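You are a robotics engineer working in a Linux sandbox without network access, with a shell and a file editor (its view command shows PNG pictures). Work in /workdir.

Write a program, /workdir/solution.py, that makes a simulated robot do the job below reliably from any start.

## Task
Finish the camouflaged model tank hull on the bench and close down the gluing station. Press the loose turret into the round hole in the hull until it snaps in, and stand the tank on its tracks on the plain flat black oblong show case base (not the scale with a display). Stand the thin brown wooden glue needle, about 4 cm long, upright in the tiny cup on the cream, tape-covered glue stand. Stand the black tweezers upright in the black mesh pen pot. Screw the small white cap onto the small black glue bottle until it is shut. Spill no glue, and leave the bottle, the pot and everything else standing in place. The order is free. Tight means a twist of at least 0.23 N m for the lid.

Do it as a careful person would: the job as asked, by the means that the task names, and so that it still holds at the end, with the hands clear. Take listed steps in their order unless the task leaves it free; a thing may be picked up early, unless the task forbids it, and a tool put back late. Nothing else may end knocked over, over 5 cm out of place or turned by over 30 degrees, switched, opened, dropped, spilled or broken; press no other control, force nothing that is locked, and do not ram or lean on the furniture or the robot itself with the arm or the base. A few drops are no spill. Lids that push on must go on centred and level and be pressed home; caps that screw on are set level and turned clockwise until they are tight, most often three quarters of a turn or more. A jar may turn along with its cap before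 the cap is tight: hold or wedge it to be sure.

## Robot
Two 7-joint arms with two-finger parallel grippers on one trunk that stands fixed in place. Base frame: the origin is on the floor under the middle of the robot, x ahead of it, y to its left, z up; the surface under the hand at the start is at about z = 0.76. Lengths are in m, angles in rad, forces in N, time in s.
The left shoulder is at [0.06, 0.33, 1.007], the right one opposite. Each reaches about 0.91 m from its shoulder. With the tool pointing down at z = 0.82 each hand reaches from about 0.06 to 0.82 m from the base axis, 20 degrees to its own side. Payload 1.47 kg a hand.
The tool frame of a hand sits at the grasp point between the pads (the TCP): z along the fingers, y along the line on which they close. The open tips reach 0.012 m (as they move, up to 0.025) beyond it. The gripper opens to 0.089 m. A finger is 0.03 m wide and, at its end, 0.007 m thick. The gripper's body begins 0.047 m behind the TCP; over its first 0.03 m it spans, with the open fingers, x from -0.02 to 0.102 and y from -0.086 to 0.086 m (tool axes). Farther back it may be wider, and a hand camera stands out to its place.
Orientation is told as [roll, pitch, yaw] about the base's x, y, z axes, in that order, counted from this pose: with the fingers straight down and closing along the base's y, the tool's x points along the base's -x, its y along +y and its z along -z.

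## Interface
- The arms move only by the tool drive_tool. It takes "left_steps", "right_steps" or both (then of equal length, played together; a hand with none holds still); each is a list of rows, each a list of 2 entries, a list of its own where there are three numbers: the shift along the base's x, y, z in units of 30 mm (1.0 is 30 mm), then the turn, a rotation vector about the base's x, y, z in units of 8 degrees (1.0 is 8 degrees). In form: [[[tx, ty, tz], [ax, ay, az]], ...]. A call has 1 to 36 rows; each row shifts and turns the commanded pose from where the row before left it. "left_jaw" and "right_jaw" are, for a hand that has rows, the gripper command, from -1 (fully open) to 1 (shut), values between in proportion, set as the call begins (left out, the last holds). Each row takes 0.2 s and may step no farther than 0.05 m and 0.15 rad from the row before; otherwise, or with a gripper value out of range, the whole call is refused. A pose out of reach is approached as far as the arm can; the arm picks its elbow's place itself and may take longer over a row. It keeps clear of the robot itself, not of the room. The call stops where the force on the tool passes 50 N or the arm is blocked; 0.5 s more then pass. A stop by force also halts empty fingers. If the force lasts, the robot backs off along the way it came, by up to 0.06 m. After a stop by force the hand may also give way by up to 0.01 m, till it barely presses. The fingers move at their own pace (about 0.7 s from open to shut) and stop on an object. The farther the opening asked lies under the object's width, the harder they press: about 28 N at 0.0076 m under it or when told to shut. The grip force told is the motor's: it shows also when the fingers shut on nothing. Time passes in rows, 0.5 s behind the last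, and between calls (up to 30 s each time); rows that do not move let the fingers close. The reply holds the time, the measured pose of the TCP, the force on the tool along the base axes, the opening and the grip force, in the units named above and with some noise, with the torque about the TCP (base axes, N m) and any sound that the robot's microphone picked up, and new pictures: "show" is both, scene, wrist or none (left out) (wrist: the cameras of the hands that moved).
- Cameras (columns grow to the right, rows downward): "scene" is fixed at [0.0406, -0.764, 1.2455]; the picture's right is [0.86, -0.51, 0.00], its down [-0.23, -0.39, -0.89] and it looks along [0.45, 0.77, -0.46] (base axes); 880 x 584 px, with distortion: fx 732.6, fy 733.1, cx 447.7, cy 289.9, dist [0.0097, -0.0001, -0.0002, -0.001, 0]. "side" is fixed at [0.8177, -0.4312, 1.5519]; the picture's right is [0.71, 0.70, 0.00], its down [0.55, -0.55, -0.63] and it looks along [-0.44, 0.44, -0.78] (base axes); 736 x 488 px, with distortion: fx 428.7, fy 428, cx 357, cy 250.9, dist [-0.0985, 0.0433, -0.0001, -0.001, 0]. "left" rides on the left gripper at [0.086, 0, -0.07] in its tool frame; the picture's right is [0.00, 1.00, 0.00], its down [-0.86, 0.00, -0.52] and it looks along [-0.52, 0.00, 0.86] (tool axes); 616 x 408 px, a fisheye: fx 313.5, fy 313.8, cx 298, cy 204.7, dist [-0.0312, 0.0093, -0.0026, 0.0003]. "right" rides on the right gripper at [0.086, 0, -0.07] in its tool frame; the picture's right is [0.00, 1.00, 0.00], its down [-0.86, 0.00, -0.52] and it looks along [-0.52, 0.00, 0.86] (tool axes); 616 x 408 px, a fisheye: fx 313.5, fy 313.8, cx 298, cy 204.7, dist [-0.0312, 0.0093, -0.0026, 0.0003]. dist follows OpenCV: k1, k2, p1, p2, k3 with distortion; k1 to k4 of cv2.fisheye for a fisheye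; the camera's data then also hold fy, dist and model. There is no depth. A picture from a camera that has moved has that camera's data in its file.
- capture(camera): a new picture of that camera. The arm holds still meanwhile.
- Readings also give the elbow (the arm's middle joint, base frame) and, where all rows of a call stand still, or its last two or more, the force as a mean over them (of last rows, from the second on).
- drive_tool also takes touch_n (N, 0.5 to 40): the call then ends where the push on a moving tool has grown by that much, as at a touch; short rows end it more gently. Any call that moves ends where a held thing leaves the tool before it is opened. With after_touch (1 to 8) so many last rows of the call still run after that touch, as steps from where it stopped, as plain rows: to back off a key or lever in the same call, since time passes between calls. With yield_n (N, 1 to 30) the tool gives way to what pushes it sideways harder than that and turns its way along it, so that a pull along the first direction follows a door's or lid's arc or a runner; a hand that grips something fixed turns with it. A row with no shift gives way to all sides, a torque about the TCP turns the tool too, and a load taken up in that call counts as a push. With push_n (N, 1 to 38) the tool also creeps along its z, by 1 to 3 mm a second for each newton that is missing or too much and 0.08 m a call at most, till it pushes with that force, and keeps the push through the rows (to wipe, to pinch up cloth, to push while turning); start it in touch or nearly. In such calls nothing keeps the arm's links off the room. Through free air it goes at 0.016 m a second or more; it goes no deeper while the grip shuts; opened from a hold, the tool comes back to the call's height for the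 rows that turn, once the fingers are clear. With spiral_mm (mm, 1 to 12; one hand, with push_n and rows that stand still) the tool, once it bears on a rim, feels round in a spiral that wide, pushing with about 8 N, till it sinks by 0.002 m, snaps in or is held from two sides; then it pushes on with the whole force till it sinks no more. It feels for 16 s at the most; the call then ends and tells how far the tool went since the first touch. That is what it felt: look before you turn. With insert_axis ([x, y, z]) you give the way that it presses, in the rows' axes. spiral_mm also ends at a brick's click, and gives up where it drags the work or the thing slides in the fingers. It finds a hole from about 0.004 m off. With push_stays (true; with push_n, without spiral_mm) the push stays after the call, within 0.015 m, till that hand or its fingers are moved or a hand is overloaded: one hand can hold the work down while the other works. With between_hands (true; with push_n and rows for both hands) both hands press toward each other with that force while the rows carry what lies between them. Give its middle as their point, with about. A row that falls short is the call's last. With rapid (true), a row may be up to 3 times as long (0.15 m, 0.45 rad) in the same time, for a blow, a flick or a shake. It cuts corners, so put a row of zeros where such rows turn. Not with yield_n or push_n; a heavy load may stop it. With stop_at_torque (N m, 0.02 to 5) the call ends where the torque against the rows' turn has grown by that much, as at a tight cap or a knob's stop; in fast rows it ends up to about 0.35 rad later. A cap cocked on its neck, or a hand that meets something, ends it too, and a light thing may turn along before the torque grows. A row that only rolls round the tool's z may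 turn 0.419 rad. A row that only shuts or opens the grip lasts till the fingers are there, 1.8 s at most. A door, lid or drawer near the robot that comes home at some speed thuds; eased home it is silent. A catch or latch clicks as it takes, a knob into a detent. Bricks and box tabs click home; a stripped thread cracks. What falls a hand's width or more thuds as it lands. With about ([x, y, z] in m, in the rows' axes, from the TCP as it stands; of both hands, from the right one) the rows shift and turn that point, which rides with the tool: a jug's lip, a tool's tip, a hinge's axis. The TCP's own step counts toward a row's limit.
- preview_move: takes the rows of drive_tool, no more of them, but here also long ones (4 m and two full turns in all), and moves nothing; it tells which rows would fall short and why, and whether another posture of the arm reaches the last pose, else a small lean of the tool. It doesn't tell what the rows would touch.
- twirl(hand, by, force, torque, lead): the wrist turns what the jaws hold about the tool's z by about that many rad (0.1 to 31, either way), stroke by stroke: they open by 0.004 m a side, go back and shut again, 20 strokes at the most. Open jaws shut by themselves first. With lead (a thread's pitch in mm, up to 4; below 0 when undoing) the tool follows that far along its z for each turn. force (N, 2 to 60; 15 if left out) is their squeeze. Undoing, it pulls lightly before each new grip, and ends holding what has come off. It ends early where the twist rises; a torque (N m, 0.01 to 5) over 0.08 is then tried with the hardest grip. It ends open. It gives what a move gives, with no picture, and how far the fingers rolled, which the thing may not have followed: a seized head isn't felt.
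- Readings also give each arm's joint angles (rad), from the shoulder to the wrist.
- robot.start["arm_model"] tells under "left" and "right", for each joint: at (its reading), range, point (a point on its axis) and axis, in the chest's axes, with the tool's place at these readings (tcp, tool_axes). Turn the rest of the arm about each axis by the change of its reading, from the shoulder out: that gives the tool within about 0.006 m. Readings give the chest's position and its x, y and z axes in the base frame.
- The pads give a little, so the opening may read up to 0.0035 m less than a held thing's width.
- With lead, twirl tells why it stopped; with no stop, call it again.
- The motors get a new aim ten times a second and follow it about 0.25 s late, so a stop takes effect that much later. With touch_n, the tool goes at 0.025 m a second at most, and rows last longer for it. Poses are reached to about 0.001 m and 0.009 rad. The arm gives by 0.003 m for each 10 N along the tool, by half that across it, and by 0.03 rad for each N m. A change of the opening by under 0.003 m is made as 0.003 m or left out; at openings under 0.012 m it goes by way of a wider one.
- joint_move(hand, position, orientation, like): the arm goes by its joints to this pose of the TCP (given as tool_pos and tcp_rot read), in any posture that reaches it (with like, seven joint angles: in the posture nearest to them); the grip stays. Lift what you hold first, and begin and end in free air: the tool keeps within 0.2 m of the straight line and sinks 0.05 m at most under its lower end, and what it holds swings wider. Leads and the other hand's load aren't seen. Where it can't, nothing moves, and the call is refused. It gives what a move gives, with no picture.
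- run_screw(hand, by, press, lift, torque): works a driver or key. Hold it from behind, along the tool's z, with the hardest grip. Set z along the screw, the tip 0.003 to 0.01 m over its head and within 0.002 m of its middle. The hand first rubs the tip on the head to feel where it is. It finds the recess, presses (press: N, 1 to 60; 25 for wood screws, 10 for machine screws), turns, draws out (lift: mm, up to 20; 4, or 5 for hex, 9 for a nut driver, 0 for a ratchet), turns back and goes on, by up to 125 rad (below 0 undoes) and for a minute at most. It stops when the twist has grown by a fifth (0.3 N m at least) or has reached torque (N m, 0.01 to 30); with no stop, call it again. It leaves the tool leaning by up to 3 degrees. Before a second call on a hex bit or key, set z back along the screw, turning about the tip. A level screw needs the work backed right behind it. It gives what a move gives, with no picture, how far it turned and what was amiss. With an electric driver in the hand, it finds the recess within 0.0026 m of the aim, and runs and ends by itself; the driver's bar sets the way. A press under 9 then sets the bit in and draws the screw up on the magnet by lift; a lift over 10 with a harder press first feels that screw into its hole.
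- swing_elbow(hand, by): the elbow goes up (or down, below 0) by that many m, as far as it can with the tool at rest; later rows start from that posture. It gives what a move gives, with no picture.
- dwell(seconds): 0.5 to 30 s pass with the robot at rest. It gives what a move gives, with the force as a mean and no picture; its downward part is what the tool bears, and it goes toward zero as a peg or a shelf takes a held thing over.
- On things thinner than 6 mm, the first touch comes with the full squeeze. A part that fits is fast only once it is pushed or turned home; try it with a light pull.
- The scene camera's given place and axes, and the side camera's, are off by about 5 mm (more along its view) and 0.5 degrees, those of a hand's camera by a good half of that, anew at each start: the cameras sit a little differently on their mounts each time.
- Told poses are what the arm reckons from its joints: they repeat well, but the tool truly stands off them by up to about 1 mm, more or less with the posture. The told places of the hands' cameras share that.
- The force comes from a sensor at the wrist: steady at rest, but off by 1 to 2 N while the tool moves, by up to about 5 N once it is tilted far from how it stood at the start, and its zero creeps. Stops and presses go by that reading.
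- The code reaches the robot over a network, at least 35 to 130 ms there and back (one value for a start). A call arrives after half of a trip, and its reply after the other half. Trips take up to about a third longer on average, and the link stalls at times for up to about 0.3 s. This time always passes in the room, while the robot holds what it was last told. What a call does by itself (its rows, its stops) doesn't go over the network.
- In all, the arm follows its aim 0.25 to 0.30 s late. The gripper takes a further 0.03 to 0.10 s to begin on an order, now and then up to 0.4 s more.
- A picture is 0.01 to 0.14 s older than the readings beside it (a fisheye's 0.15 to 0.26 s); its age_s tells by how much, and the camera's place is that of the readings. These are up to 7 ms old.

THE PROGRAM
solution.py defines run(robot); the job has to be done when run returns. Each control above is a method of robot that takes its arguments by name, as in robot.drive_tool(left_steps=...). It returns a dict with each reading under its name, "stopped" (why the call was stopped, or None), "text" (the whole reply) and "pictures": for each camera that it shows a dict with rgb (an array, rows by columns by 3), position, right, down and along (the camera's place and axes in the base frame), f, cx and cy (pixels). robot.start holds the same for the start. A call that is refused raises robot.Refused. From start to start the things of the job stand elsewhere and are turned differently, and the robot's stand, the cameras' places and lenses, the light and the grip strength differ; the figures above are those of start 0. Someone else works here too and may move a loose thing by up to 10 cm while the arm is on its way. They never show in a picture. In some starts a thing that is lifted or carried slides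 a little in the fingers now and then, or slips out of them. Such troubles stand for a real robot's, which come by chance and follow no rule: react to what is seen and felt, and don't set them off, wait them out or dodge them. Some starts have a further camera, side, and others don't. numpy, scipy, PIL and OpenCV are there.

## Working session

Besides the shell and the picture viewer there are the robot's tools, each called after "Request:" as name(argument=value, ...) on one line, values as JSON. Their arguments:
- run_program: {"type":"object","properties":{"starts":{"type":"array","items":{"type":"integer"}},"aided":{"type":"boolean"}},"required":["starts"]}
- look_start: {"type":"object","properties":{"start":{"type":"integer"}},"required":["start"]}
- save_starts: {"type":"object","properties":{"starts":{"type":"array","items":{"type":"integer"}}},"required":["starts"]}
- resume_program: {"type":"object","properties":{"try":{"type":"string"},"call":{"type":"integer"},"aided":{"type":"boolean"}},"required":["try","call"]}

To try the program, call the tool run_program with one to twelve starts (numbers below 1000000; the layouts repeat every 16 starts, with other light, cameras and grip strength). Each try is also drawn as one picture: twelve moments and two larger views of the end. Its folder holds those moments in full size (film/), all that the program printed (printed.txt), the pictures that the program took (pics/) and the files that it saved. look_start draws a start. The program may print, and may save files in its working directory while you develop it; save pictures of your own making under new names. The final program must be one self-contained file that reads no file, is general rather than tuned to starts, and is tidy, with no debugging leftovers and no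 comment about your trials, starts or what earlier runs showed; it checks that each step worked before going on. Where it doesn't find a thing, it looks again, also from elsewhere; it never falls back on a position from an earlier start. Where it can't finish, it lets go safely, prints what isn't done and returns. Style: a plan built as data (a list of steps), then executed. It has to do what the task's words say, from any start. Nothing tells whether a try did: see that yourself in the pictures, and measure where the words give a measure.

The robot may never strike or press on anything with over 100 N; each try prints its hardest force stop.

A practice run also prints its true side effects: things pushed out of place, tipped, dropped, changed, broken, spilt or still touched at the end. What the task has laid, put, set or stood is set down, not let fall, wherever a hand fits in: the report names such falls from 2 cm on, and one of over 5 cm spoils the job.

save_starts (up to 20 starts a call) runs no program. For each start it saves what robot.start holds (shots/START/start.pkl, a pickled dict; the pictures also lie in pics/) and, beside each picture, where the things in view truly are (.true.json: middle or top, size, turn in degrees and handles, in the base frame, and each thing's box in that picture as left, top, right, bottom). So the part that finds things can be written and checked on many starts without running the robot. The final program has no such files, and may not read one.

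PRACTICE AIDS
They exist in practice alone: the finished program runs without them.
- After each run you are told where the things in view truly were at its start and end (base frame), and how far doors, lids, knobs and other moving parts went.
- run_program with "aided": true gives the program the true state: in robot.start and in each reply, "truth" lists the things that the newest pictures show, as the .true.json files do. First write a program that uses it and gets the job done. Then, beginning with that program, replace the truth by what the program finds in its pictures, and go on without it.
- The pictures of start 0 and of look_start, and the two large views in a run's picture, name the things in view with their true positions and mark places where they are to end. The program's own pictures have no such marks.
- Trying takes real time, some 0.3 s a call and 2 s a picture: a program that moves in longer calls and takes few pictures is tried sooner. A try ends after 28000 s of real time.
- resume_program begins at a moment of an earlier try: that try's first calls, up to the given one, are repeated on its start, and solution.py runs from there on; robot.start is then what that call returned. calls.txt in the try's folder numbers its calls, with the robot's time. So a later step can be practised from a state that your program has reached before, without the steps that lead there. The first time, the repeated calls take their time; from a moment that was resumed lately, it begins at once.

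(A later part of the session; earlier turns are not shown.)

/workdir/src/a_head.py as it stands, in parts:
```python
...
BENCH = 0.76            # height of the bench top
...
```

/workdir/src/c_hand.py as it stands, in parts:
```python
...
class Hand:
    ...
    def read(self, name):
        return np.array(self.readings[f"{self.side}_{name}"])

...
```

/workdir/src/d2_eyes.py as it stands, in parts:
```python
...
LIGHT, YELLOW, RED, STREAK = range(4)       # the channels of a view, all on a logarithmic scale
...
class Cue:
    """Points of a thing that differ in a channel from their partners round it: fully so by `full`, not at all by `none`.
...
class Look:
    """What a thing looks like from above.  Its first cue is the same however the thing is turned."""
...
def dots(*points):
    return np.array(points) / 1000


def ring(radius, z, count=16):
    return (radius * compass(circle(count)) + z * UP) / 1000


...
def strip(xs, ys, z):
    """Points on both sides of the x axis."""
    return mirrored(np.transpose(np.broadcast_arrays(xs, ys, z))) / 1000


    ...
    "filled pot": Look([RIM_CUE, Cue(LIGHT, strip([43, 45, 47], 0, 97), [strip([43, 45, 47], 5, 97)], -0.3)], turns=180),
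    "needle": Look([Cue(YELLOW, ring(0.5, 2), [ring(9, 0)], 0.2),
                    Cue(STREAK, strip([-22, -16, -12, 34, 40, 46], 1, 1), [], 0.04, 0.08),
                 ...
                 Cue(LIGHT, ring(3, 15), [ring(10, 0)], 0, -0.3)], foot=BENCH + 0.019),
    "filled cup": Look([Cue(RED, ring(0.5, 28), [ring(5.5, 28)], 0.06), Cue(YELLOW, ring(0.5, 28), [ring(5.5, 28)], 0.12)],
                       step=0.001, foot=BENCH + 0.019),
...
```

```bash
cd /workdir && cat src/b_arm.py src/c_hand.py
```

```text
# ------------------------------------------------------------------------------ arms and the room

FINGERS, BODY, LINKS = slice(0, 46), slice(46, 66), slice(66, 74)     # the balls round a whole arm


def tip_reach(gap):
    """How far the fingertips stand out beyond the TCP at this opening."""
    return float(np.interp(gap, [0, 0.011, 0.022, 0.045, 0.067, WIDE_OPEN],
                           [0.0244, 0.025, 0.0253, 0.0236, 0.0195, 0.0124]))


def hand_balls(gap):
    """Balls (x, y, z, radius; tool axes) that cover the fingers, and those of the rest of the hand."""
    tip, y = tip_reach(gap), gap / 2
    fingers = [(x, y + 0.0035, tip - back, 0.0035)
               for x in (-0.012, -0.004, 0.004, 0.012) for back in (0.0035, 0.013, 0.025, 0.037)]
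    fingers += [(x, y + 0.008, tip - back, 0.005) for x in (-0.004, 0.004) for back in (0.012, 0.024, 0.036)]
    fingers += [(0, y + 0.014, tip - 0.05, 0.012)]
    body = [(0, 0.04 + 0.41 * gap, -0.04 - 0.3 * gap, 0.013), (0, 0.02 + 0.25 * gap, -0.045, 0.014),
            (0, 0.032, -0.067, 0.023), (0, 0.011, -0.067, 0.023), (0, 0.024, -0.1, 0.03), (0, 0.014, -0.135, 0.039)]
    fingers, body = (np.vstack([part, np.multiply(part, [1, -1, 1, 1])]) for part in (fingers, body))
    middle = [(-0.037, 0, -0.099, 0.022), (-0.036, 0, -0.112, 0.021), (-0.015, 0, -0.08, 0.022), (0.09, 0, -0.08, 0.019),
              (0.07, 0, -0.097, 0.01), (0.05, 0, -0.111, 0.01), (0, 0, -0.18, 0.05), (0, 0, -0.23, 0.05)]
    return fingers, np.vstack([body, middle])


def carried(balls, place, axes):
    """Tool-frame balls in the base frame, for any array of tool places and axes."""
    centres = place[..., None, :] + balls[:, :3] @ np.swapaxes(axes, -1, -2)
    return np.concatenate([centres, np.broadcast_to(balls[:, 3:], centres.shape[:-1] + (1,))], -1)


def ball_gap(a, b):
    """Least distance between two sets of balls (next to last axis)."""
    a, b = a.astype(np.float32), b.astype(np.float32)
    apart = a[..., :3] @ np.swapaxes(-2 * b[..., :3], -1, -2)
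    apart += (a[..., :3] ** 2).sum(-1)[..., :, None]
    apart += (b[..., :3] ** 2).sum(-1)[..., None, :] + 1e-6
    np.sqrt(apart, out=apart)
    apart -= a[..., :, None, 3]
    apart -= b[..., None, :, 3]
    return apart.reshape(*apart.shape[:-2], apart.shape[-2] * apart.shape[-1]).min(-1)


class Chain:
    """Kinematics of one arm; every method takes whole arrays of postures."""

    UPPER = np.array([0.0525, 0, 0.293])
    FORE = np.array([-0.0775, 0, 0.3425])
    HAND = np.array([-0.076, 0, 0.2468])
    FLIP = np.diag([-1.0, -1.0, 1.0])

    def __init__(self, model, chest):
        self.shoulder = np.add(model["point"][0], chest)
        self.limits = np.array(model["range"])
        self.limits[3, 0] = 0.48                # the arm is stretched straight at 0.4
        self.sign = np.ones(7)
        self.sign[::2] = np.sign(model["axis"][0][2])

    def forward(self, q):
        """Place and axes of the tool, the elbow, the wrist, and the axes of the seven links."""
        links, axes = [], np.eye(3)
        for joint in range(7):
            axes = axes @ turn(2 - joint % 2, q[..., joint] * self.sign[joint])
            links.append(axes)
        elbow = self.shoulder + links[2] @ self.UPPER
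        wrist = elbow + links[3] @ self.FORE
        return wrist + links[5] @ self.HAND, axes @ self.FLIP, elbow, wrist, links

    def postures(self, pose):
        """All postures that reach the pose, on a grid of angles of the last joint."""
        q7 = np.linspace(*self.limits[6], 240)
        r6 = tool_axes(pose) @ self.FLIP @ turn(2, -q7)
        span = pose[:3] - r6 @ self.HAND - self.shoulder
        length = norm(span, keepdims=True)
        a, b = norm(self.UPPER), norm(self.FORE)
        found = []
        with np.errstate(invalid="ignore", divide="ignore"):
            q4 = (np.arccos((length[:, 0] ** 2 - a * a - b * b) / (2 * a * b))
                  + math.atan2(*self.UPPER[::2]) - math.atan2(*self.FORE[::2]))
            bend = turn(1, q4)
            u, u3 = span / length, (self.UPPER + bend @ self.FORE) / length
            v3 = np.cross([0, 1, 0], u3)
            along = (u * r6[:, :, 1]).sum(1, keepdims=True)
            across = r6[:, :, 1] - along * u
            size = norm(across, keepdims=True)
            cos = -((bend[:, :, 2] * u3).sum(1) / (bend[:, :, 2] * v3).sum(1))[:, None] * along / size
            for side in (1, -1):
                v = (cos * across + side * np.sqrt(1 - cos ** 2) * np.cross(u, across)) / size
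                r3 = np.stack([u, v, np.cross(u, v)], 2) @ np.stack([u3, v3, np.cross(u3, v3)], 1)
                rest = np.swapaxes(r3 @ bend, 1, 2) @ r6
                q5, q6 = np.arctan2(-rest[:, 0, 1], rest[:, 1, 1]), np.arctan2(-rest[:, 2, 0], rest[:, 2, 2])
                for k in (1, -1):
                    found.append(np.c_[np.arctan2(k * r3[:, 1, 2], k * r3[:, 0, 2]), k * np.arccos(r3[:, 2, 2]),
                                       np.arctan2(k * r3[:, 2, 1], -k * r3[:, 2, 0]), q4, q5, q6, q7])
            q = np.vstack(found) * self.sign
            return q[self.leeway(q).min(1) > 0.15]

    def good_postures(self, pose, count):
        """The most relaxed postures at the pose, unlike each other."""
        q, chosen = self.postures(pose), []
        q = q[np.argsort(self.strain(q))]
        while len(q) and len(chosen) < count:
            chosen.append(q[0])
            q = q[norm(q - q[0]) > 1.0]
        return chosen

    def leeway(self, q):
        return np.minimum(q - self.limits[:, 0], self.limits[:, 1] - q)

    def strain(self, q):
        """How awkward a posture is: joints near their limits, a low elbow, twisted arms."""
        low_elbow = self.shoulder[2] + 0.3 - self.forward(q)[2][..., 2]
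        return (12 * (np.clip(0.45 - self.leeway(q), 0, None) ** 2).sum(-1) + 2 * low_elbow
                + 0.05 * q[..., 2] ** 2 + 0.02 * q[..., 4] ** 2)

    def follow(self, q, path):
        """The postures through which the robot's least-motion control takes q along the paths."""
        goal_axes, trail, miss = tool_axes(path), [], 0
        for step in range(path.shape[-2]):
            for _ in range(2):
                place, axes, elbow, wrist, links = self.forward(q)
                pivots = np.stack([self.shoulder + 0 * place] * 3 + [elbow, wrist, wrist, place], -2)
                spins = np.stack([link[..., 2 - j % 2] for j, link in enumerate(links)], -2) * self.sign[:, None]
                rates = np.concatenate([np.cross(spins, place[..., None, :] - pivots), spins], -1)
                twist = np.cross(axes, goal_axes[..., step, :, :], axis=-2).sum(-1) / 2
                error = np.concatenate([path[..., step, :3] - place, twist], -1)
                square = np.swapaxes(rates, -1, -2) @ rates + 1e-5 * np.eye(6)
                q = q + (rates @ np.linalg.solve(square, error[..., None]))[..., 0]
            trail.append(q)
            miss = np.maximum(miss, norm(error[..., :3]))
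        return np.stack(trail, -2), miss

    def link_balls(self, q):
        """Balls round the upper arm (three), the forearm (three) and the wrist (two)."""
        _, _, elbow, wrist, links = self.forward(q)
        knee = elbow + links[3][..., 0] * self.FORE[0]
        centres = [self.shoulder + 0 * elbow, (self.shoulder + elbow) / 2, elbow, 0.8 * knee + 0.2 * wrist,
                   0.55 * knee + 0.45 * wrist, 0.25 * knee + 0.75 * wrist, wrist, wrist + links[5][..., 0] * self.HAND[0]]
        radii = np.broadcast_to([0.075, 0.075, 0.075, 0.06, 0.055, 0.055, 0.06, 0.05], elbow.shape[:-1] + (8,))
        return np.concatenate([np.stack(centres, -2), radii[..., None]], -1)


class Room:
    """What stands on the bench, as outlines with heights, for measuring clearances."""

    CELL, CORNER, CELLS = 0.002, np.array([-0.1, -0.9]), (600, 900)

    def __init__(self, blocks):
        cells = {}
        for outline, top in blocks:
            corners = np.round((outline - self.CORNER)[:, ::-1] / self.CELL).astype(np.int32)
            cells.setdefault(top, []).append(corners.tobytes())
        self.layers = [(np.float32(top), self.distances(*outlines)) for top, outlines in cells.items()]

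    @staticmethod
    @lru_cache(32)
    def distances(*outlines):
        """For each cell, the square of the level distance to the nearest of the outlines."""
        free = np.ones(Room.CELLS, np.uint8)
        for outline in outlines:
            cv2.fillPoly(free, [np.frombuffer(outline, np.int32).reshape(-1, 2)], 0)
        return (cv2.distanceTransform(free, cv2.DIST_L2, 5).ravel() * np.float32(Room.CELL)) ** 2

    def clearance(self, balls, floor=-1.0):
        cell = np.clip(np.round((balls[..., :2] - self.CORNER) / self.CELL).astype(int), 0, np.subtract(self.CELLS, 1))
        cell, z = cell[..., 0] * self.CELLS[1] + cell[..., 1], balls[..., 2].astype(np.float32)
        square = np.full_like(z, np.inf)
        for top, aside in self.layers:
            np.minimum(square, aside[cell] + np.maximum(z - top, 0) ** 2, out=square)
        return (np.minimum(np.sqrt(square), z - floor) - balls[..., 3]).min(-1)

# --------------------------------------------------------------------------------------- motion

DOWNWARD = np.diag([-1.0, 1.0, -1.0])       # tool axes at roll, pitch and yaw 0
TRUNK = np.array([(0.06, y, z, 0.065) for y in (0.33, -0.33) for z in (0.78, 0.86, 0.94)]
                 + [(-0.1, 0, z, 0.04) for z in np.arange(0.8, 1.6, 0.06)])
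NO_LOAD = np.zeros((0, 4))
HEADROOM = 0.012                            # least clearance of the fingers and their load in flight
FLIGHT_LEVELS = [0.82, 0.835, 0.85, 0.88, 0.92, 0.97, 1.03, 1.1]


@dataclass
class Way:
    """One way of doing something: the poses that a hand goes through, and what speaks against it."""
    hand: "Hand"
    poses: list
    gap: float
    cost: float = 0.0


@dataclass
class Route:
    """How a hand gets to a way and on through it: the key poses, and the trail of its postures."""
    cost: float
    way: Way
    keys: list
    by_joints: bool                         # whether it first has to go by its joints to the trail's start
    trail: np.ndarray = None


def rows_through(place, axes, poses):
    """The shifts and turns that lead from the place and axes through the poses."""
    turns = tool_axes(poses) @ np.swapaxes([axes, *tool_axes(poses[:-1])], 1, 2)
    return np.c_[np.diff([place, *poses[:, :3]], axis=0), Rotation.from_matrix(turns).as_rotvec()]


def in_short_rows(rows):
    """The same motion, with rows that are too long for the robot cut into equal parts."""
    parts = np.maximum(np.ceil(np.maximum(norm(rows[:, :3]) / 0.049, norm(rows[:, 3:]) / 0.148)), 1).astype(int)
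    return list(np.repeat(rows / parts[:, None], parts, 0))


def penalty(clearance, least, ample):
    """0 with ample clearance, rising to 3 at the least that is allowed, endless below that."""
    return np.where(clearance < least, np.inf, 3 * np.clip((ample - clearance) / (ample - least), 0, 1) ** 2)


def crowding(arms, other):
    """Penalty for how close an arm, in any array of postures, comes to the other; both are given as balls."""
    cost = penalty(np.minimum(ball_gap(arms[..., LINKS, :], other), ball_gap(arms, other[LINKS])), 0.04, 0.08)
    close = norm(arms[..., 0, :3] - other[0, :3]) < 0.35
    near = arms[close]
    bodies = np.minimum(ball_gap(near[:, BODY], other[:LINKS.start]), ball_gap(near[:, FINGERS], other[BODY]))
    cost[close] += penalty(bodies, 0.004, 0.03) + penalty(ball_gap(near[:, FINGERS], other[FINGERS]), 0.0, 0.005)
    return cost


def flight_cost(room, place, axes, gap, load):
    """Penalty for how close a hand and its load come to things at these places in the air."""
    fingers, body = hand_balls(gap)
    ends = room.clearance(carried(np.vstack([fingers, load]), place, axes), CLUTTER)
    return (penalty(room.clearance(carried(body, place, axes), CLUTTER), 0.005, 0.03)
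            + np.where(ends < HEADROOM, np.inf, 0))


class Hand:
    """One arm with its gripper: readings, straight moves, and routes that keep clear of everything."""

    def __init__(self, robot, side, readings):
        self.robot, self.side, self.readings = robot, side, readings
        self.chain = Chain(robot.start["arm_model"][side], robot.start["chest position"])
        self.other = None
        self.hold = None                        # what the hand has picked up
        self.aim = None                         # the commanded place and axes, while they are known
        self.rest = np.array([0.3, math.copysign(0.44, self.chain.shoulder[1]), 1.12])

    def read(self, name):
        return np.array(self.readings[f"{self.side}_{name}"])

    place = property(lambda self: self.read("tool_pos"))
    axes = property(lambda self: Rotation.from_euler("xyz", self.read("tcp_rot")).as_matrix() @ DOWNWARD)
    joints = property(lambda self: self.read("joint angles"))
    gap = property(lambda self: float(self.read("finger_gap")))
    load = property(lambda self: self.hold.balls if self.hold else NO_LOAD)

    @property
    def pose(self):
        axes = self.axes
        return np.r_[self.place, math.atan2(axes[0, 1], -axes[1, 1]), math.atan2(axes[2, 0], -axes[2, 2])]

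    def call(self, control, **arguments):
        try:
            reply = getattr(self.robot, control)(**arguments)
        except self.robot.Refused as refusal:
            raise Setback(f"{control} was refused: {refusal}") from None
        self.readings.update(reply)
        return reply

    def steps(self, rows):
        """The robot's form of the rows; here a row is a shift in m and a rotation vector in rad."""
        return {f"{self.side}_steps": [[(row[:3] / 0.03).tolist(), (row[3:] / (8 * DEG)).tolist()]
                                       for row in np.asarray(rows, float)]}

    def drive(self, rows, gap=None, **options):
        options.update(self.steps(rows))
        if gap is not None:
            options[f"{self.side}_jaw"] = float(np.clip(1 - 2 * gap / WIDE_OPEN, -1, 1))
        aim, self.aim = self.aim, None
        reply = self.call("drive_tool", **options)
        self.check_hold()
        if gap is not None and not reply["stopped"]:
            self.aim = aim
        return reply

    def check_hold(self):
        if self.hold and self.gap < self.hold.width / 2:
            raise Setback(f"the {self.hold.name} slipped out of the fingers")

    def set_gap(self, gap):
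        self.drive(np.zeros((1, 6)), gap)

    def line(self, *poses, step=None, **options):
        """Straight through the poses, turning the short way round; tells why it stopped, if it did."""
        step = step or (0.03 if self.hold else 0.04)
        keys = np.array([self.pose, *poses])
        keys[:, 3] = np.unwrap(keys[:, 3])
        (place, axes), rows = self.aim or (self.place, self.axes), []
        for a, b in zip(keys, keys[1:]):
            count = max(math.ceil(norm(b[:3] - a[:3]) / step), math.ceil(norm(b[3:] - a[3:]) / 0.13), 1)
            if rows and rows[-1][:3] @ (b - a)[:3] < 0.9 * norm(rows[-1][:3]) * norm((b - a)[:3]):
                rows.append(np.zeros(6))        # the arm would cut the corner otherwise
            rows += in_short_rows(rows_through(place, axes, between([a, b], count)[1:]))
            place, axes = b[:3], tool_axes(b)
        for first in range(0, len(rows), 36):
            reply = self.drive(rows[first:first + 36], **options)
            if reply["stopped"]:
                return reply["stopped"]
            if any("out of reach" in key for key in reply):
                raise Setback(f"the {self.side} arm was at the end of its reach")
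        self.aim = place, axes
        return None

    def go(self, *poses, **options):
        """Like line, but the hand has to get there."""
        for _ in range(3):
            stopped = self.line(*poses, **options)
            if stopped and "left the tool" not in stopped:
                raise Setback(f"the {self.side} hand was {stopped}")
            if not stopped:
                if norm(self.place - poses[-1][:3]) < 0.002 and abs(self.axes - tool_axes(poses[-1])).max() < 0.03:
                    return
                self.aim, poses = None, poses[-1:]
        raise Setback(f"the {self.side} hand did not reach its place")

    def touch(self, pose, force=3.0):
        """Slowly toward the pose; tells whether something was met on the way."""
        return bool(self.line(pose, step=0.004, touch_n=force))

    def press(self, rows, force):
        """Push down with the force through the rows, then ease off; tells what was heard."""
        heard = self.drive(rows, push_n=force).get("heard") or ""
        self.drive(np.zeros((1, 6)))
        self.drive([[0, 0, 0.0003 * max(self.read("wrist_force")[2] - 3, 0), 0, 0, 0]])
        return str(heard)

    def balls(self, q=None, gap=None):
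        """Balls round the whole arm, as it stands unless told otherwise."""
        q = self.joints if q is None else q
        hand = carried(np.vstack(hand_balls(self.gap if gap is None else gap)), *self.chain.forward(q)[:2])
        return np.concatenate([hand, self.chain.link_balls(q)], -2)

    def arm_cost(self, room, trails, gap):
        """Penalty for trails of postures: strain, and closeness to the room and to the robot.

        A trail that begins in the present posture may take a few steps to get out of a tight spot.
        """
        balls = self.balls(trails, gap)
        body, links = balls[..., BODY, :], balls[..., LINKS, :]
        own = np.minimum(ball_gap(np.concatenate([balls[..., :LINKS.start:3, :], links[..., 2:, :]], -2), TRUNK),
                         ball_gap(body, links[..., :4, :]))
        cost = (penalty(room.clearance(links[..., 1:, :], CLUTTER), 0.01, 0.04) + penalty(own, 0.0, 0.03)
                + penalty(self.chain.leeway(trails).min(-1), 0.12, 0.3) / 3 + self.chain.strain(trails))
        cost += crowding(balls, self.other.balls())
        leaving = np.logical_and.accumulate(np.isinf(cost), -1) & (norm(trails - self.joints) < 0.6)
        return 0.5 * (np.where(leaving, 3, cost).max(-1) + cost[..., -1])

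    def rated(self, room, routes, postures):
        """The routes that the arm can follow from the postures, with that cost added."""
        if not routes:
            return []
        trails, miss = self.chain.follow(np.array(postures), between([route.keys for route in routes], 12))
        steps = norm(np.diff(trails, axis=1))
        costs = self.arm_cost(room, trails, max(route.way.gap for route in routes)) + 0.04 * steps.sum(1)
        costs[(miss > 0.004) | (steps.max(1) > 0.9)] = np.inf
        return [replace(route, cost=route.cost + cost, trail=trail)
                for route, cost, trail in zip(routes, costs, trails) if np.isfinite(cost)]

    def direct_routes(self, room, ways, here, q, gap, load):
        """Routes up, across and down from the pose here, which leave the posture to the robot."""
        routes, haste = [], 2 if len(load) else 1
        for way in ways:
            first = way.poses[0]
            short = wrap(first[3] - here[3])
            for swing in (short, short - math.copysign(math.tau, short))[:1 + (abs(short) > 0.6)]:
                poses = np.add(way.poses, [0, 0, 0, here[3] + swing - first[3], 0])
                heights = np.unique(np.maximum(FLIGHT_LEVELS, min(here[2], first[2])))
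                legs = np.array([[here, raised(here, z), raised(poses[0], z), poses[0]] for z in heights])
                paths = between(legs[:, 1:], 14)
                cost = flight_cost(room, paths[..., :3], tool_axes(paths), gap, load).max(-1)
                cost += haste * (2 * norm(np.diff(legs[..., :3], axis=1)).sum(1) + 0.15 * abs(swing))
                if np.isfinite(cost.min()):
                    routes.append(Route(way.cost + cost.min(), way, [*legs[cost.argmin()], *poses[1:]], False))
        return self.rated(room, routes, [q] * len(routes))

    def joint_routes(self, room, ways):
        """Routes by the joints to a fresh posture high above each way's first pose."""
        routes, postures = [], []
        for way in ways:
            above = raised(way.poses[0], AIRY + len(self.load) * 0.008)
            for q in self.chain.good_postures(above, 4):
                effort = 2 * norm(above[:3] - self.place) + 0.1 * norm(q - self.joints) + (6 if self.hold else 0.8)
                routes.append(Route(way.cost + effort, way, [above, *way.poses], True))
                postures.append(q)
        return self.rated(room, routes, postures)

    def swing_keys(self, room, start, goal):
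        """Postures through which the joints can go from start to goal, or None."""
        halfway = (start + goal) / 2
        rests = self.chain.good_postures(np.r_[self.rest, 0, 0], 3)
        for via in ([], [halfway - [0, 0.3 * np.sign(halfway[1]), 0, 0, 0, 0, 0]], *([q] for q in rests)):
            keys = np.array([start, *via, goal])
            trail = between(keys, 30)
            flight = flight_cost(room, *self.chain.forward(trail)[:2], self.gap, self.load).max()
            if np.isfinite(flight + self.arm_cost(room, trail, self.gap)):
                return keys
        return None

    def move_joints(self, goal, depth=0):
        """Go by the joints to the posture, in halves where the robot finds no way."""
        place, axes = self.chain.forward(goal)[:2]
        with warnings.catch_warnings():
            warnings.simplefilter("ignore")     # any of the angles will do where they aren't unique
            angles = Rotation.from_matrix(axes @ DOWNWARD).as_euler("xyz")
        try:
            reply = self.call("joint_move", hand=self.side, position=place.tolist(),
                              orientation=angles.tolist(), like=goal.tolist())
        except Setback:
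            if depth == 2:
                raise
            self.move_joints((self.joints + goal) / 2, depth + 1)
            return self.move_joints(goal, depth + 1)
        self.aim = None
        self.check_hold()
        if reply["stopped"]:
            raise Setback(f"the {self.side} arm was {reply['stopped']}")

    def travel(self, room, route):
        """Go along the route to the first pose of its way, unless it turns out to be barred; tells which."""
        if not route.by_joints:
            rows = rows_through(self.place, self.axes, between(route.keys, 7)[1:])
            if any("fall short" in key for key in self.call("preview_move", **self.steps(rows))):
                return False
            up, across, down = route.keys[1:4]
            self.go(up, (up + across) / 2, across, down)
            return True
        self.go(raised(self.pose, AIRY + len(self.load) * 0.008))
        keys = self.swing_keys(room, self.joints, route.trail[0])
        if keys is None:
            return False
        for a, b in zip(keys, keys[1:]):
            for q in between([a, b], math.ceil(abs(b - a)[:6].max() / 0.7 + 0.01))[1:]:
                self.move_joints(q)
        self.go(route.way.poses[0])
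        return True


def cleared(room, ways, gap, load):
    """The ways with their first pose raised as far as it takes to fly there."""
    kept = []
    for way in ways:
        firsts = np.add(way.poses[0], np.outer(np.arange(0, 0.2, 0.005), [0, 0, 1, 0, 0]))
        cost = flight_cost(room, firsts[:, :3], tool_axes(firsts), gap, load) + 0.06 * np.arange(len(firsts))
        if np.isfinite(cost.min()):
            kept.append(replace(way, poses=[firsts[cost.argmin()], *way.poses[1:]], cost=way.cost + 0.06 * cost.argmin()))
    return kept


def feasible(room, ways):
    """The ways on which the hand itself stays clear of things, with their closeness added to the cost."""
    kept = []
    for way in ways:
        path = between([way.poses[0], *way.poses], 5)
        fingers, body = (carried(balls, path[:, :3], tool_axes(path)) for balls in hand_balls(way.gap))
        cost = (penalty(room.clearance(body, BENCH), 0.003, 0.02) + penalty(room.clearance(fingers), 0.0, 0.008)).max()
        if np.isfinite(cost):
            kept.append(replace(way, cost=way.cost + float(cost)))
    return kept


def plan_routes(room, work_room, ways, then=None):
    """Routes to the ways, the best first.

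    work_room is the room without what the ways are meant to touch.  then tells, for a route, the
    cost of what has to follow it.
    """
    routes = []
    for hand in dict.fromkeys(way.hand for way in ways):
        own = feasible(work_room, cleared(room, [way for way in ways if way.hand is hand], hand.gap, hand.load))
        routes += hand.direct_routes(room, own, hand.pose, hand.joints, hand.gap, hand.load)
        routes += hand.joint_routes(room, own)
    routes.sort(key=lambda route: route.cost)
    if then:
        whole, least = [], math.inf
        for route in routes[:150]:
            if whole and route.cost + least - 0.5 > whole[0].cost:
                break
            more = then(route)
            if np.isfinite(more):
                least = min(least, more, 3.0)
                whole = sorted(whole + [replace(route, cost=route.cost + more)], key=lambda route: route.cost)
        routes = whole
    if not routes:
        raise Setback("no arm can get there")
    return routes
```

```bash
cd /workdir && cat dev/eyes_aided.py dev/trace.py tools/mka.sh tools/pv.py tools/evc.py tools/evs.py tools/cands.py tools/at.py tools/cues.py tools/fake2.py tools/fakeall.sh
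```

```text
# ---- development: eyes that use the truth
import pickle, time
def true_thing(T,name):
    def g(n): return T.get(n)
    def xy(t,z): return level(t.get('centre',t.get('top')),z)
    if name=='cap' and g('lid'):
        t=g('lid'); return Thing(xy(t,t['foot_top_z'][0])) if t['tilt']<10 else None
    if name=='bottle' and g('lens glue bottle'): return Thing(xy(g('lens glue bottle'),BENCH))
    if name=='turret' and g('model turret'):
        t=g('model turret'); a=(t['yaw']-90)*DEG; return Thing(xy(t,t['foot_top_z'][0])-0.026*compass(a),a) if t['tilt']<12 else None
    if name in('hull','tank') and g('model tank hull'):
        t=g('model tank hull'); a=(t['yaw']-90)*DEG; return Thing(xy(t,t['foot_top_z'][0])+0.0035*compass(a),a) if t['tilt']<12 else None
    if name=='case':
        t=g('show case') or g('case^')
        if t: return Thing(xy(t,BENCH),(t['yaw']+90)*DEG)
    if name=='tweezers' and g('black tweezers'):
        t=g('black tweezers'); return Thing(xy(t,t['foot_top_z'][0]),t['yaw']*DEG) if BENCH-0.005<t['centre'][2]<0.79 else None
    if name=='needle' and g('glue needle'):
        t=g('glue needle'); return Thing(xy(t,t['foot_top_z'][0]),(t['yaw']+90)*DEG) if BENCH-0.005<t['centre'][2]<0.79 else None
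    if name in('pot','filled pot'):
        t=g('pen pot') or g('pen pot^')
        if t and (name=='pot' or g('black tweezers') and norm(xy(g('black tweezers'),0)-xy(t,0))<0.04): return Thing(xy(t,BENCH))
    if name in('cup','filled cup') and g('glue cup^'):
        t=g('glue cup^')
        if name=='cup' or g('glue needle') and norm(xy(g('glue needle'),0)-xy(t,0))<0.008 and g('glue needle')['centre'][2]>0.79: return Thing(xy(t,t['top'][2]))
    if name=='stand':
        t=g('taped glue stand')
        if t: return Thing(xy(t,BENCH),t['yaw']*DEG)
        if g('glue cup^'): return Thing(xy(g('glue cup^'),BENCH)+[-0.004,0.002,0],-97*DEG)
    if name=='curing box':
        if g('curing box'): return Thing(xy(g('curing box'),BENCH),math.pi)
        if g('curing box power switch'): return Thing(xy(g('curing box power switch'),BENCH)+[0.055,-0.065,0],math.pi)
class Eyes:
    def __init__(s,robot): s.robot=robot; s.n=0; s.last={}
    def view(s,hand,tag='v'):
        rep=s.robot.capture(camera=hand.side); d=dict(rep['pictures'][hand.side])
        d['state']={k:v for k,v in hand.readings.items() if k not in('pictures','text','arm_model')}; d['state']['truth']=rep.get('truth'); d['side']=hand.side; d['held']=hand.hold.name if hand.hold else None
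        if 'rgb' in d: pickle.dump(d,open(f'{s.n:03d}_{tag}.pkl','wb'))
        T={t['name']+('' if 'centre' in t else '^'):t for t in rep.get('truth') or []}
        for k,t in T.items():
            if 'centre' in t and 'yaw' in t and not any(w in k for w in('wheel','stowage','hatch','scrap','card')):
                o=s.last.get(k)
                if o and (norm(np.subtract(o['centre'],t['centre']))>0.0025 or abs(wrap((o['yaw']-t['yaw'])*DEG))>0.07): print('      [%d t=%.0f] %s: %s %s -> %s %s tilt %s'%(s.n,hand.readings['time_s'],k,o['centre'],o['yaw'],t['centre'],t['yaw'],t['tilt'])); s.last[k]=t
                elif not o: s.last[k]=t
        s.n+=1
        return T
    def search(s,views,names,known):
        T={}
        for v in views: T.update(v)
        r={n:true_thing(T,n) for n in names}; print('   search',[n for n in r if not r[n]],'missing')
        return {n:t for n,t in r.items() if t}
    def locate(s,view,name,thing):
        return true_thing(view,name)

# ---- development: trace
import builtins
def print(*a,**k):
    with open('trace.txt','a') as f: builtins.print(*a,file=f,**k)
    if not str(a[0]).startswith('  ') and not str(a[0]).startswith('done'): builtins.print(*a,**k)
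def _trace():
    v0=Hand.travel
    def travel(self,room,route):
        r=v0(self,room,route)
        if not r: print('   barred',self.side,route.by_joints,np.round(route.way.poses[0],3),self.readings.get('text','')[:200] if not route.by_joints else '')
        elif abs(self.joints-route.trail[12 if route.by_joints else 36]).max()>0.4: print('   posture off',np.round(self.joints,2),np.round(route.trail[12 if route.by_joints else 36],2))
        return r
    Hand.travel=travel
    def pp(p): return '%s %s'%(np.round(p[:3],4),np.round(p[3:]/DEG))
    r0=Bench.reach
    def reach(self,ways,*touching,then=None):
        t=time.process_time(); w=r0(self,ways,*touching,then=then)
        print('   reach',touching,w.hand.side,pp(w.poses[0]),'->',pp(w.poses[-1]) if len(w.poses)>1 else '','cost %.1f cpu %.1f t %.0f'%(w.cost,time.process_time()-t,w.hand.readings['time_s']))
        if w.hand.hold and SHOOT: self.eyes.view(w.hand,'held')
        return w
    Bench.reach=reach
    t0=Hand.touch
    def touch(self,pose,force=3.0):
        r=t0(self,pose,force); print('   touch',r,pp(self.pose),'aim z %.4f'%pose[2],'F',self.read('wrist_force'),'gap',self.gap); return r
    Hand.touch=touch
    p0=Hand.press
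    def press(self,rows,force):
        r=p0(self,rows,force); print('   press',repr(r),pp(self.pose),'F',self.read('wrist_force')); return r
    Hand.press=press
    g0=Hand.set_gap
    def set_gap(self,gap):
        g0(self,gap)
        if gap==0: print('   shut',self.side,self.gap,pp(self.pose),'F',self.read('wrist_force'))
    Hand.set_gap=set_gap
SHOOT=True
_trace()
#!/bin/bash
cd /workdir; cat src/a_head.py src/b_arm.py src/c_hand.py src/d_things.py dev/eyes_aided.py src/e_bench.py src/f_job.py dev/trace.py $@ > solution.py; python -m py_compile solution.py
"""offline perception data"""
import sys,glob,pickle,types,os,numpy as np,cv2,math
sys.path.insert(0,'/workdir/tools'); sys.path.insert(0,'/workdir/dev')
from mont import mont
np.set_printoptions(suppress=True,linewidth=170)
def eyes():
    m=types.ModuleType('sol'); sys.modules['sol']=m
    src=''.join(open('/workdir/src/'+f).read() for f in ('a_head.py','b_arm.py','d_things.py','d2_eyes.py'))
    src+=open('/workdir/dev/eyes_aided.py').read().split('class Eyes')[0]
    exec(compile(src,'sol','exec'),m.__dict__); return m
m=eyes()
def load(f): return pickle.load(open(f,'rb'))
def runs(pat='runs/03[015]_start*'): return sorted(glob.glob(pat))
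_c={}
def truth(p): return {t['name']+('' if 'centre' in t else '^'):t for t in p['state'].get('truth') or []}
class Run:
        s.path=path; s.files=sorted(glob.glob(path+'/[0-9]*_v.pkl')); s.pics=[load(f) for f in s.files]
        s.mounts={}
        for side in('left','right'):
            s.mounts[side]=m.Mount([p for p in s.pics[:8] if p['side']==side])
        s.T0={}
        for p in s.pics[:8]: s.T0.update(truth(p))
    def view(s,i): return m.View(s.pics[i],s.mounts[s.pics[i]['side']])
    def true(s,i,name): return m.true_thing(truth(s.pics[i]),name)
    def closeups(s,name):
        """indices of pictures aimed at the thing"""
        out=[]
        for i,p in enumerate(s.pics):
            t=s.true(i,name)
            if i>=8 and t and np.hypot(*(np.array(p['position'])-t.place)[:2])<0.012 and p['position'][2]-t.place[2]<0.29:
                T=truth(p); hull,tur=T.get('model tank hull'),T.get('model turret')
                built=hull and tur and np.hypot(*np.subtract(hull['centre'],tur['centre'])[:2])<0.04
                if name in('hull','turret') and built or name=='tank' and not built: continue
                if name=='cap' and t.place[2]>0.8: continue
                if name in('cup','pot') and s.true(i,'filled '+name): continue
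                if name=='case' and hull and hull['centre'][2]>0.778: continue
                out.append(i)
        return out
def ortho(run,i,thing,z,xr,yr,res):
    p=run.pics[i]; mt=run.mounts[p['side']]
    told=np.transpose([p['right'],p['down'],p['along']]); pl,ax=m.corrected(np.array(p['position']),m.Rotation.from_matrix(told).as_matrix(),mt.error)
    y,x=np.meshgrid(np.arange(yr[1],yr[0],-res),np.arange(xr[0],xr[1],res),indexing='ij')
    P=thing.spread(np.stack([x,y,0*x+z],-1)); uv=m.fisheye(p,(P-pl)@ax).astype(np.float32)
    return cv2.remap(p['rgb'],uv,None,cv2.INTER_CUBIC),P
def ticks(im,xr,yr,res,st):
    im=np.ascontiguousarray(im)
    for x in np.arange(np.ceil(xr[0]/st-1e-6)*st,xr[1],st):
        u=min(int(round((x-xr[0])/res)),im.shape[1]-1); im[::8,u]=(0,0,255); cv2.putText(im,f'{x*1000:.0f}',(u,10),0,0.33,(0,255,255))
    for y in np.arange(np.ceil(yr[0]/st-1e-6)*st,yr[1],st):
        v=min(int(round((yr[1]-y)/res)),im.shape[0]-1); im[v,::8]=(0,0,255); cv2.putText(im,f'{y*1000:.0f}',(0,v),0,0.33,(0,255,255))
    return im
def gam(rgb,g=0.7): return np.ascontiguousarray((255*(np.clip(rgb,0,255)/255.)**g).astype(np.uint8)[...,::-1])
"""evc.py [names]: close-up sightings against the truth"""
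from pv import *
from multiprocessing import Pool
from dataclasses import replace
def fix(n,t):
    if t is None: return t
    if n=='needle': return m.Thing(t.point(-0.01125),t.angle)
    if n=='curing box': return m.Thing(t.spread(np.array([0.055,-0.065,0])),t.angle)
    if n=='cup': return m.Thing(t.place+[0.0021,-0.0003,0],0)
    return t
names=sys.argv[1].split(',') if len(sys.argv)>1 else ['cap','bottle','capped bottle','turret','hull','tank','case','tweezers','pot','filled pot','needle','cup','filled cup']
CONFUSE={'bottle':'capped bottle','capped bottle':'bottle','hull':'tank','tank':'hull','filled pot':'pot','filled cup':'cup'}
def close(r,n):
    if 'bottle' in n: return [(i,r.true(i,'bottle')) for i in r.closeups('bottle') if (n!='bottle')==bool(r.true(i,'cap') and r.true(i,'cap').place[2]>0.8)]
    return [(i,fix(n,r.true(i,n))) for i in r.closeups(n)]
def one(path):
    r=Run(path); out={n:[] for n in names}; neg={n:[] for n in names}
    for n in names:
        for wrong,nn in ((0,n),(1,CONFUSE.get(n))):
            for i,t in close(r,nn) if nn else []:
                L=replace(m.LOOKS[n],foot=t.place[2]) if n=='tank' else m.LOOKS[n]; c=complex(*t.place[:2]); S=L.sightings(r.view(i),c+0.002,0.025,3)
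                if wrong: neg[n].append(S[0].score if S else 0); continue
                if not S: out[n].append((0,np.nan,np.nan,np.nan,np.nan,np.nan,0,path[5:].replace('_start','s')+':%d'%i)); continue
                s=S[0]; d=s.spot-c; own=d*np.exp(-1j*t.angle); p=r.pics[i]; hd=np.array(p['down']); cam=d/-complex(*hd[:2])
                da=m.wrap(s.angle-t.angle) if not L.reversible else m.wrap(2*(s.angle-t.angle))/2
                alt=[x.score for x in S[1:] if abs(x.spot-s.spot)>0.012 or np.cos(x.angle-s.angle)<0.5 and not L.reversible]
                out[n].append((s.score,own.real*1e3,own.imag*1e3,np.degrees(da)*(L.turns>1 and 'filled' not in n),cam.real*1e3,cam.imag*1e3,max(alt,default=0),path[5:].replace('_start','s')+':%d'%i))
    return out,neg
if __name__=='__main__':
    res=Pool(2).map(one,runs(os.environ.get('RUNS','runs/03[015]_start*')))
    for n in names:
        rows=[x for o,_ in res for x in o[n]]; a=np.array([x[:7] for x in rows],float); neg=[x for _,g in res for x in g[n]]
        e=np.hypot(a[:,1],a[:,2]); k=a[:,0].argmin(); j=np.nanargmax(e)
        print('%-13s n%2d min %.2f (%s) med %.2f alt-gap %.2f (%s) neg %.2f | own %s sd %s | hand %s sd %s | max %.1f (%s) %.0f deg'%(n,len(a),a[k,0],rows[k][7],np.median(a[:,0]),(a[:,0]-a[:,6]).min(),rows[(a[:,0]-a[:,6]).argmin()][7],max(neg,default=0),np.round(np.nanmean(a[:,1:4],0),1),np.round(np.nanstd(a[:,1:4],0),1),np.round(np.nanmean(a[:,4:6],0),1),np.round(np.nanstd(a[:,4:6],0),1),e[j],rows[j][7],np.nanmax(abs(a[:,3]))))
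"""evs.py [names]: survey sightings against the truth"""
from pv import *
import time
from multiprocessing import Pool
from evc import fix
names=sys.argv[1].split(',') if len(sys.argv)>1 else ['cap','bottle','turret','hull','case','tweezers','pot','needle','cup','curing box']
def one(path):
    r=Run(path); V=[r.view(i) for i in range(8)]; out={}
    for n in names:
        L=m.LOOKS[n]; t0=time.process_time(); t=fix(n,m.true_thing(r.T0,n)); c=complex(*t.place[:2])
        R=m.ranked(L,V); tr=[s for s in R if abs(s.spot-c)<0.008 and (L.turns==1 or n=='needle' or abs(np.sin((s.angle-t.angle)/(1 if L.reversible else 2)))<0.1)]; fa=[s for s in R if abs(s.spot-c)>=0.008 or s not in tr]
        out[n]=(tr[0].score if tr else 0,fa[0].score if fa else 0,abs(tr[0].spot-c)*1000 if tr else np.nan,(fa[0].spot if fa else 0),time.process_time()-t0,fa[0].spot-c if fa else 9)
    return out
if __name__=='__main__':
    P=runs(os.environ.get('RUNS','runs/03[015]_start*')); res=Pool(2).map(one,P)
    for n in names:
        a=np.array([[x[n][k] for k in(0,1,2,4)] for x in res],float); k=(a[:,0]-a[:,1]).argsort()[:3]
        print('%-11s true min %.2f med %.2f | false max %.2f med %.2f | err max %.1f | cpu %.1f | worst'%(n,a[:,0].min(),np.median(a[:,0]),a[:,1].max(),np.median(a[:,1]),np.nanmax(a[:,2]),a[:,3].mean()),
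              ' '.join('%s %.2f/%.2f@(%.3f,%.3f)%s'%(P[i][5:].replace('_start','s'),a[i,0],a[i,1],np.real(res[i][n][3]),np.imag(res[i][n][3]),'near' if abs(res[i][n][5])<0.03 else '') for i in k))
"""cands.py name:run ...: the best candidates of the survey"""
from pv import *
from evc import fix
rows=[]
for a in sys.argv[1:]:
    n,p=a.split(':'); L=m.LOOKS[n]; r=Run('runs/'+p.replace('s','_start')); V=[r.view(i) for i in range(8)]; t=fix(n,m.true_thing(r.T0,n)); c=complex(*t.place[:2])
    half={'tweezers':.085,'case':.11,'turret':.085,'hull':.07,'curing box':.17}.get(n,.03); row=[]
    for s in m.ranked(L,V)[:8]:
        th=m.Thing(np.array([s.spot.real,s.spot.imag,L.foot]),s.angle); i=min((i for i in range(8) if L.settled(V[i],s.spot,s.angle)),key=lambda i:abs(V[i].spot-s.spot),default=0)
        im=gam(ortho(r,i,th,L.cues[0].points[0,2],(-half,half),(-half*.7,half*.7),half/75)[0])[:104,:149].copy()
        cv2.putText(im,'%.2f %.2f,%.2f'%(s.score,s.spot.real,s.spot.imag),(2,12),0,.42,(0,160,0) if abs(s.spot-c)<.008 else (0,0,255)); row.append(im)
    rows.append(np.hstack(row+[np.zeros((104,149,3),np.uint8)]*(8-len(row))))
cv2.imwrite('view/a.png',np.vstack(rows))
"""at.py name run x y [angle]: cue strengths of the best sighting near a spot in each view that shows it (x='t': true place)"""
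from pv import *
from evc import fix
for a in sys.argv[1:]:
    n,p,*xy=a.split(':'); L=m.LOOKS[n]; r=Run('runs/'+p.replace('s','_start'))
    t=fix(n,m.true_thing(r.T0,n)); c=complex(*map(float,xy)) if xy else complex(*t.place[:2]); o=[]
    for i in list(range(8))+([] if xy else r.closeups(n)[:1]):
        v=r.view(i)
        if abs(v.spot-c)<0.3:
            S=L.sightings(v,c,0.008,1) if xy else [L.settled(v,c,t.angle)]
            for s in filter(None,S): o.append('%d d%.2f %.2f %s'%(i,abs(v.spot-c),s.score,np.round([q.strength(v,np.array([s.spot]),np.array([s.angle]),L.foot)[0] for q in L.cues],2)))
    print(a,*o,sep='\n   ')
"""cues.py name [every]: strengths of the cues at the true pose in the survey views"""
from pv import *
from evc import fix
n=sys.argv[1]; L=m.LOOKS[n]; ims=[]
for path in runs(os.environ.get('RUNS','runs/03[015]_start*'))[::int(sys.argv[2]) if len(sys.argv)>2 else 3]:
    r=Run(path); t=fix(n,m.true_thing(r.T0,n)); c=complex(*t.place[:2]); o=[]
    for i in range(8):
        v=r.view(i)
        if abs(v.spot-c)<0.32:
            s=L.settled(v,c,t.angle)
            if s: o.append('d%.2f %s'%(abs(v.spot-c),np.round([q.strength(v,np.array([s.spot]),np.array([s.angle]),L.foot)[0] for q in L.cues],2))); ims.append(gam(ortho(r,i,t,L.cues[0].points[0,2],(-.03,.03),(-.03,.03),.0006)[0]))
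            else: pass
    print(path[5:],*o)
ims=ims[:24]; ims+=[0*ims[0]]*(-len(ims)%12); cv2.imwrite(f'/tmp/{n}.png',np.vstack([np.hstack(ims[k:k+12]) for k in range(0,len(ims),12)]))
"""kinematic dry run of the aided program"""
import sys,os,time,pickle,glob,json,numpy as np
sys.path.insert(0,'/workdir/tools')
from lib import sol
from fake import Fake
def run(start):
    m=sol(); f=Fake(m.__dict__,start,verbose=False); T={t['name']+('' if 'centre' in t else '^'):t for t in f.start['truth']}
    cup=np.array(T['glue cup^']['top'])
    T.setdefault('lid',dict(name='lid',centre=list(cup+[0.149,-0.179,-0.011]),yaw=0,tilt=0,foot_top_z=[0.76,0.776]))
    T.setdefault('model turret',dict(name='model turret',centre=list(cup+[0.254,0.308,-0.006]),yaw=-89,tilt=0,foot_top_z=[0.764,0.782]))
    T.setdefault('curing box',dict(name='curing box',centre=list(cup+[0.219,-0.389,0.033]),yaw=-89,tilt=0))
    f.capture=lambda camera:{'pictures':{camera:{}},'truth':list(T.values())}
    d0=f.drive_tool; W={0.033:0.0172,0.042:0.0335,0.046:0.0335,0.02:0.002,0.0135:0.0035,0.04:0.0265,0.028:0.0172}
    def drive(**k):
        old=dict(f.gap); r=d0(**k)
        for h in('left','right'):
            if k.get(h+'_jaw')==1: f.gap[h]=r[h+'_finger_gap']=W[round(old[h],4)]
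        if "touch_n" in k: r["stopped"]="touch"
        if 'push_n' in k: r['heard']='snap'
        return r
    f.drive_tool=drive
    c=[0]
    def twist(h,a): c[0]+=1; return 0.3*(c[0]%3!=1)
    m.twist=twist; m.SHOOT=False
    def confirm(self,name): self.view_from_above(self.hands,self.things[name].place)
    m.Bench.confirm=confirm
    t0=m.true_thing
    m.true_thing=lambda T,n:t0(T,n)
    os.makedirs('/tmp/fk',exist_ok=True); cwd=os.getcwd(); os.chdir('/tmp/fk'); t=time.process_time()
    try: m.run(f)
    finally: os.chdir(cwd)
    print('START',start,'cpu %.0f'%(time.process_time()-t),'calls',f.calls,'jmoves',len(f.log),'time %.0f'%f.t)
for s in sys.argv[1:]: run(int(s))
#!/bin/bash
cd /workdir; export OMP_NUM_THREADS=1; python tools/fake2.py 0 1 2 3 4 5 6 7 > /tmp/fa.txt 2>&1 &
python tools/fake2.py 8 9 10 11 12 13 14 15 > /tmp/fb.txt 2>&1; wait; grep -h "START\|setback\|not done\|Error" /tmp/fa.txt /tmp/fb.txt
```

```bash
cd /workdir && export OMP_NUM_THREADS=1 && python tools/at.py needle:035s9 needle:035s9:0.469:0.252 needle:035s4 needle:035s4:0.469:0.252 2>&1 | tail -40; python tools/cands.py needle:035s9 needle:035s4 needle:035s12 needle:031s2 cup:035s9 cup:035s4 tweezers:035s9 && echo ok
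```

```text
needle:035s9
   0 d0.21 0.52 [1.   1.   0.94 0.92 0.85 0.71]
   3 d0.03 0.80 [1.   1.   0.86 1.   0.99 0.93]
   7 d0.23 0.15 [0.96 1.   0.6  0.78 0.7  0.44]
   12 d0.01 0.96 [1.   1.   0.96 1.   1.   1.  ]
needle:035s9:0.469:0.252
needle:035s4
   0 d0.21 0.30 [1.   1.   0.88 0.83 0.72 0.56]
   3 d0.03 0.63 [1.   1.   0.78 1.   0.93 0.87]
   7 d0.22 0.21 [1.   1.   0.61 0.82 0.75 0.54]
   12 d0.01 0.86 [1.   1.   0.86 1.   1.   1.  ]
needle:035s4:0.469:0.252
ok
```

View /workdir/view/a.png

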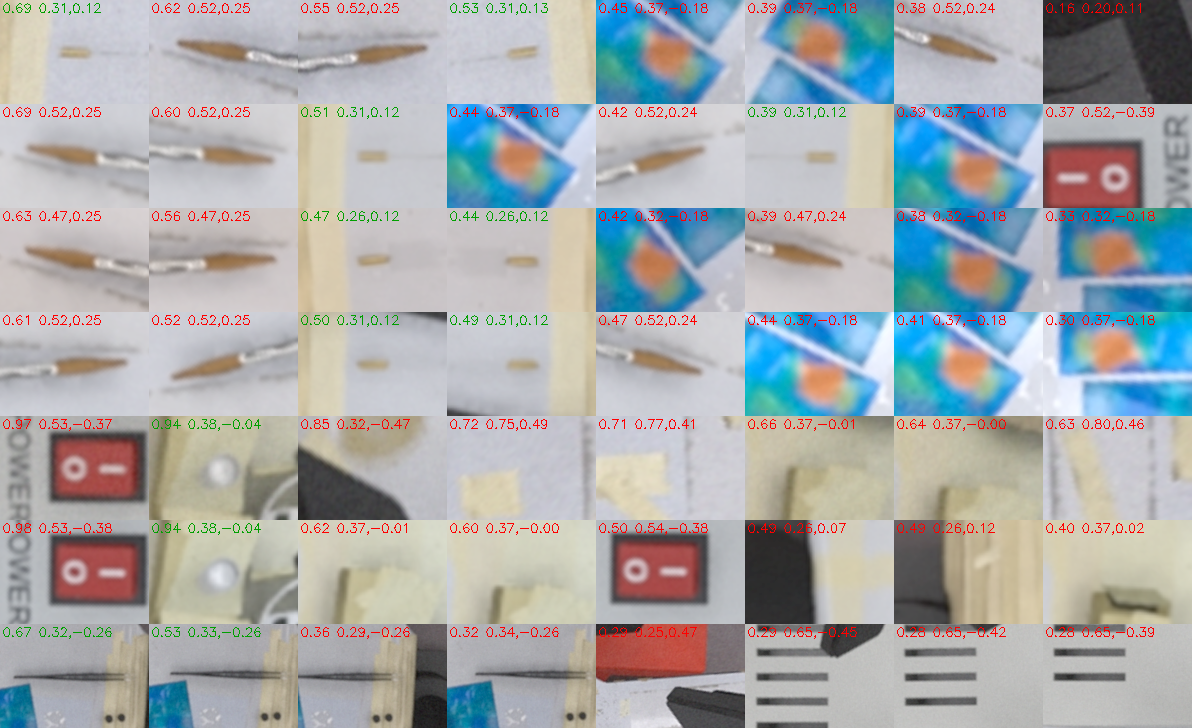

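```bash
cd /workdir && export OMP_NUM_THREADS=1 && python - <<'E'
s=open('src/d2_eyes.py').read()
a=s.index('    "needle": Look('); b=s.index('    "filled cup"')
s=s[:a]+'''    "needle": Look([Cue(YELLOW, ring(0.5, 2), [ring(9, 0)], 0.18),
                    Cue(STREAK, strip([-22, -16, -12, 34, 40, 46], 1, 1), [], 0.04, 0.08),
                    Cue(STREAK, strip(np.arange(10, 27, 4), 2.5, 1), [], 0.03, 0.08),
                    Cue(STREAK, strip(np.arange(10, 27, 2), 0, 1), [strip(np.arange(10, 27, 2), 3, 1)], 0.02, -0.04),
                    Cue(RED, HANDLE, [HANDLE + [0, aside, 0] for aside in (-0.004, 0.004)], 0.06),
                    *(Cue(YELLOW, dots((3 * end, 0, 2)), [dots((9.5 * end, 0, 2))], 0.17) for end in (1, -1)),
                    *(Cue(YELLOW, HANDLE, [HANDLE + [0, aside, 0]], 0.17) for aside in (-0.0035, 0.0035))],
                   turns=72, step=0.0015),
    "cup": Look([Cue(YELLOW, ring(4.8, 19), [ring(8.5, 19), ring(9, 0)], -0.12),
                 Cue(YELLOW, ring(11, 0), [], 0.12, 0.0),
                 Cue(RED, ring(9, 0), [], 0.1, 0.2),
                 Cue(LIGHT, ring(3, 15), [ring(10, 0)], 0, -0.3)], foot=BENCH + 0.019),
'''+s[b:]
s=s.replace('SLOTS = ','HANDLE = dots(*((x, 0, 2) for x in (-4.5, -2, 0, 2, 4.5)))\nSLOTS = ')
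open('src/d2_eyes.py','w').write(s)
E
python tools/evs.py needle,cup; python tools/evc.py needle,cup; python tools/cands.py needle:035s9 needle:035s4 needle:035s12 needle:031s2 cup:035s9 "curing box:030s1" "curing box:035s9"&& echo ok
```

```text
needle      true min 0.54 med 0.68 | false max 0.78 med 0.55 | err max 3.2 | cpu 2.0 | worst 031s6 0.54/0.78@(0.520,0.302) 035s6 0.57/0.75@(0.520,0.301) 035s14 0.59/0.73@(0.471,0.299)
cup         true min 0.90 med 0.93 | false max 0.93 med 0.77 | err max 3.5 | cpu 0.8 | worst 035s10 0.93/0.93@(0.214,0.169) 035s14 0.92/0.91@(0.214,0.168) 035s6 0.91/0.84@(0.774,0.458)
needle        n20 min 0.85 (031s3:12) med 1.00 alt-gap 0.13 (031s3:12) neg 0.00 | own [0.  0.3 0.2] sd [0.6 0.6 0.5] | hand [0.  0.3] sd [0.6 0.6] | max 1.5 (035s12:12) 1 deg
cup           n22 min 0.94 (035s10:11) med 0.99 alt-gap 0.50 (035s14:11) neg 0.00 | own [-0.4  0.3  0. ] sd [0.6 0.5 0. ] | hand [-0.2 -0. ] sd [0.7 0.7] | max 1.9 (031s6:12) 0 deg
ok
```

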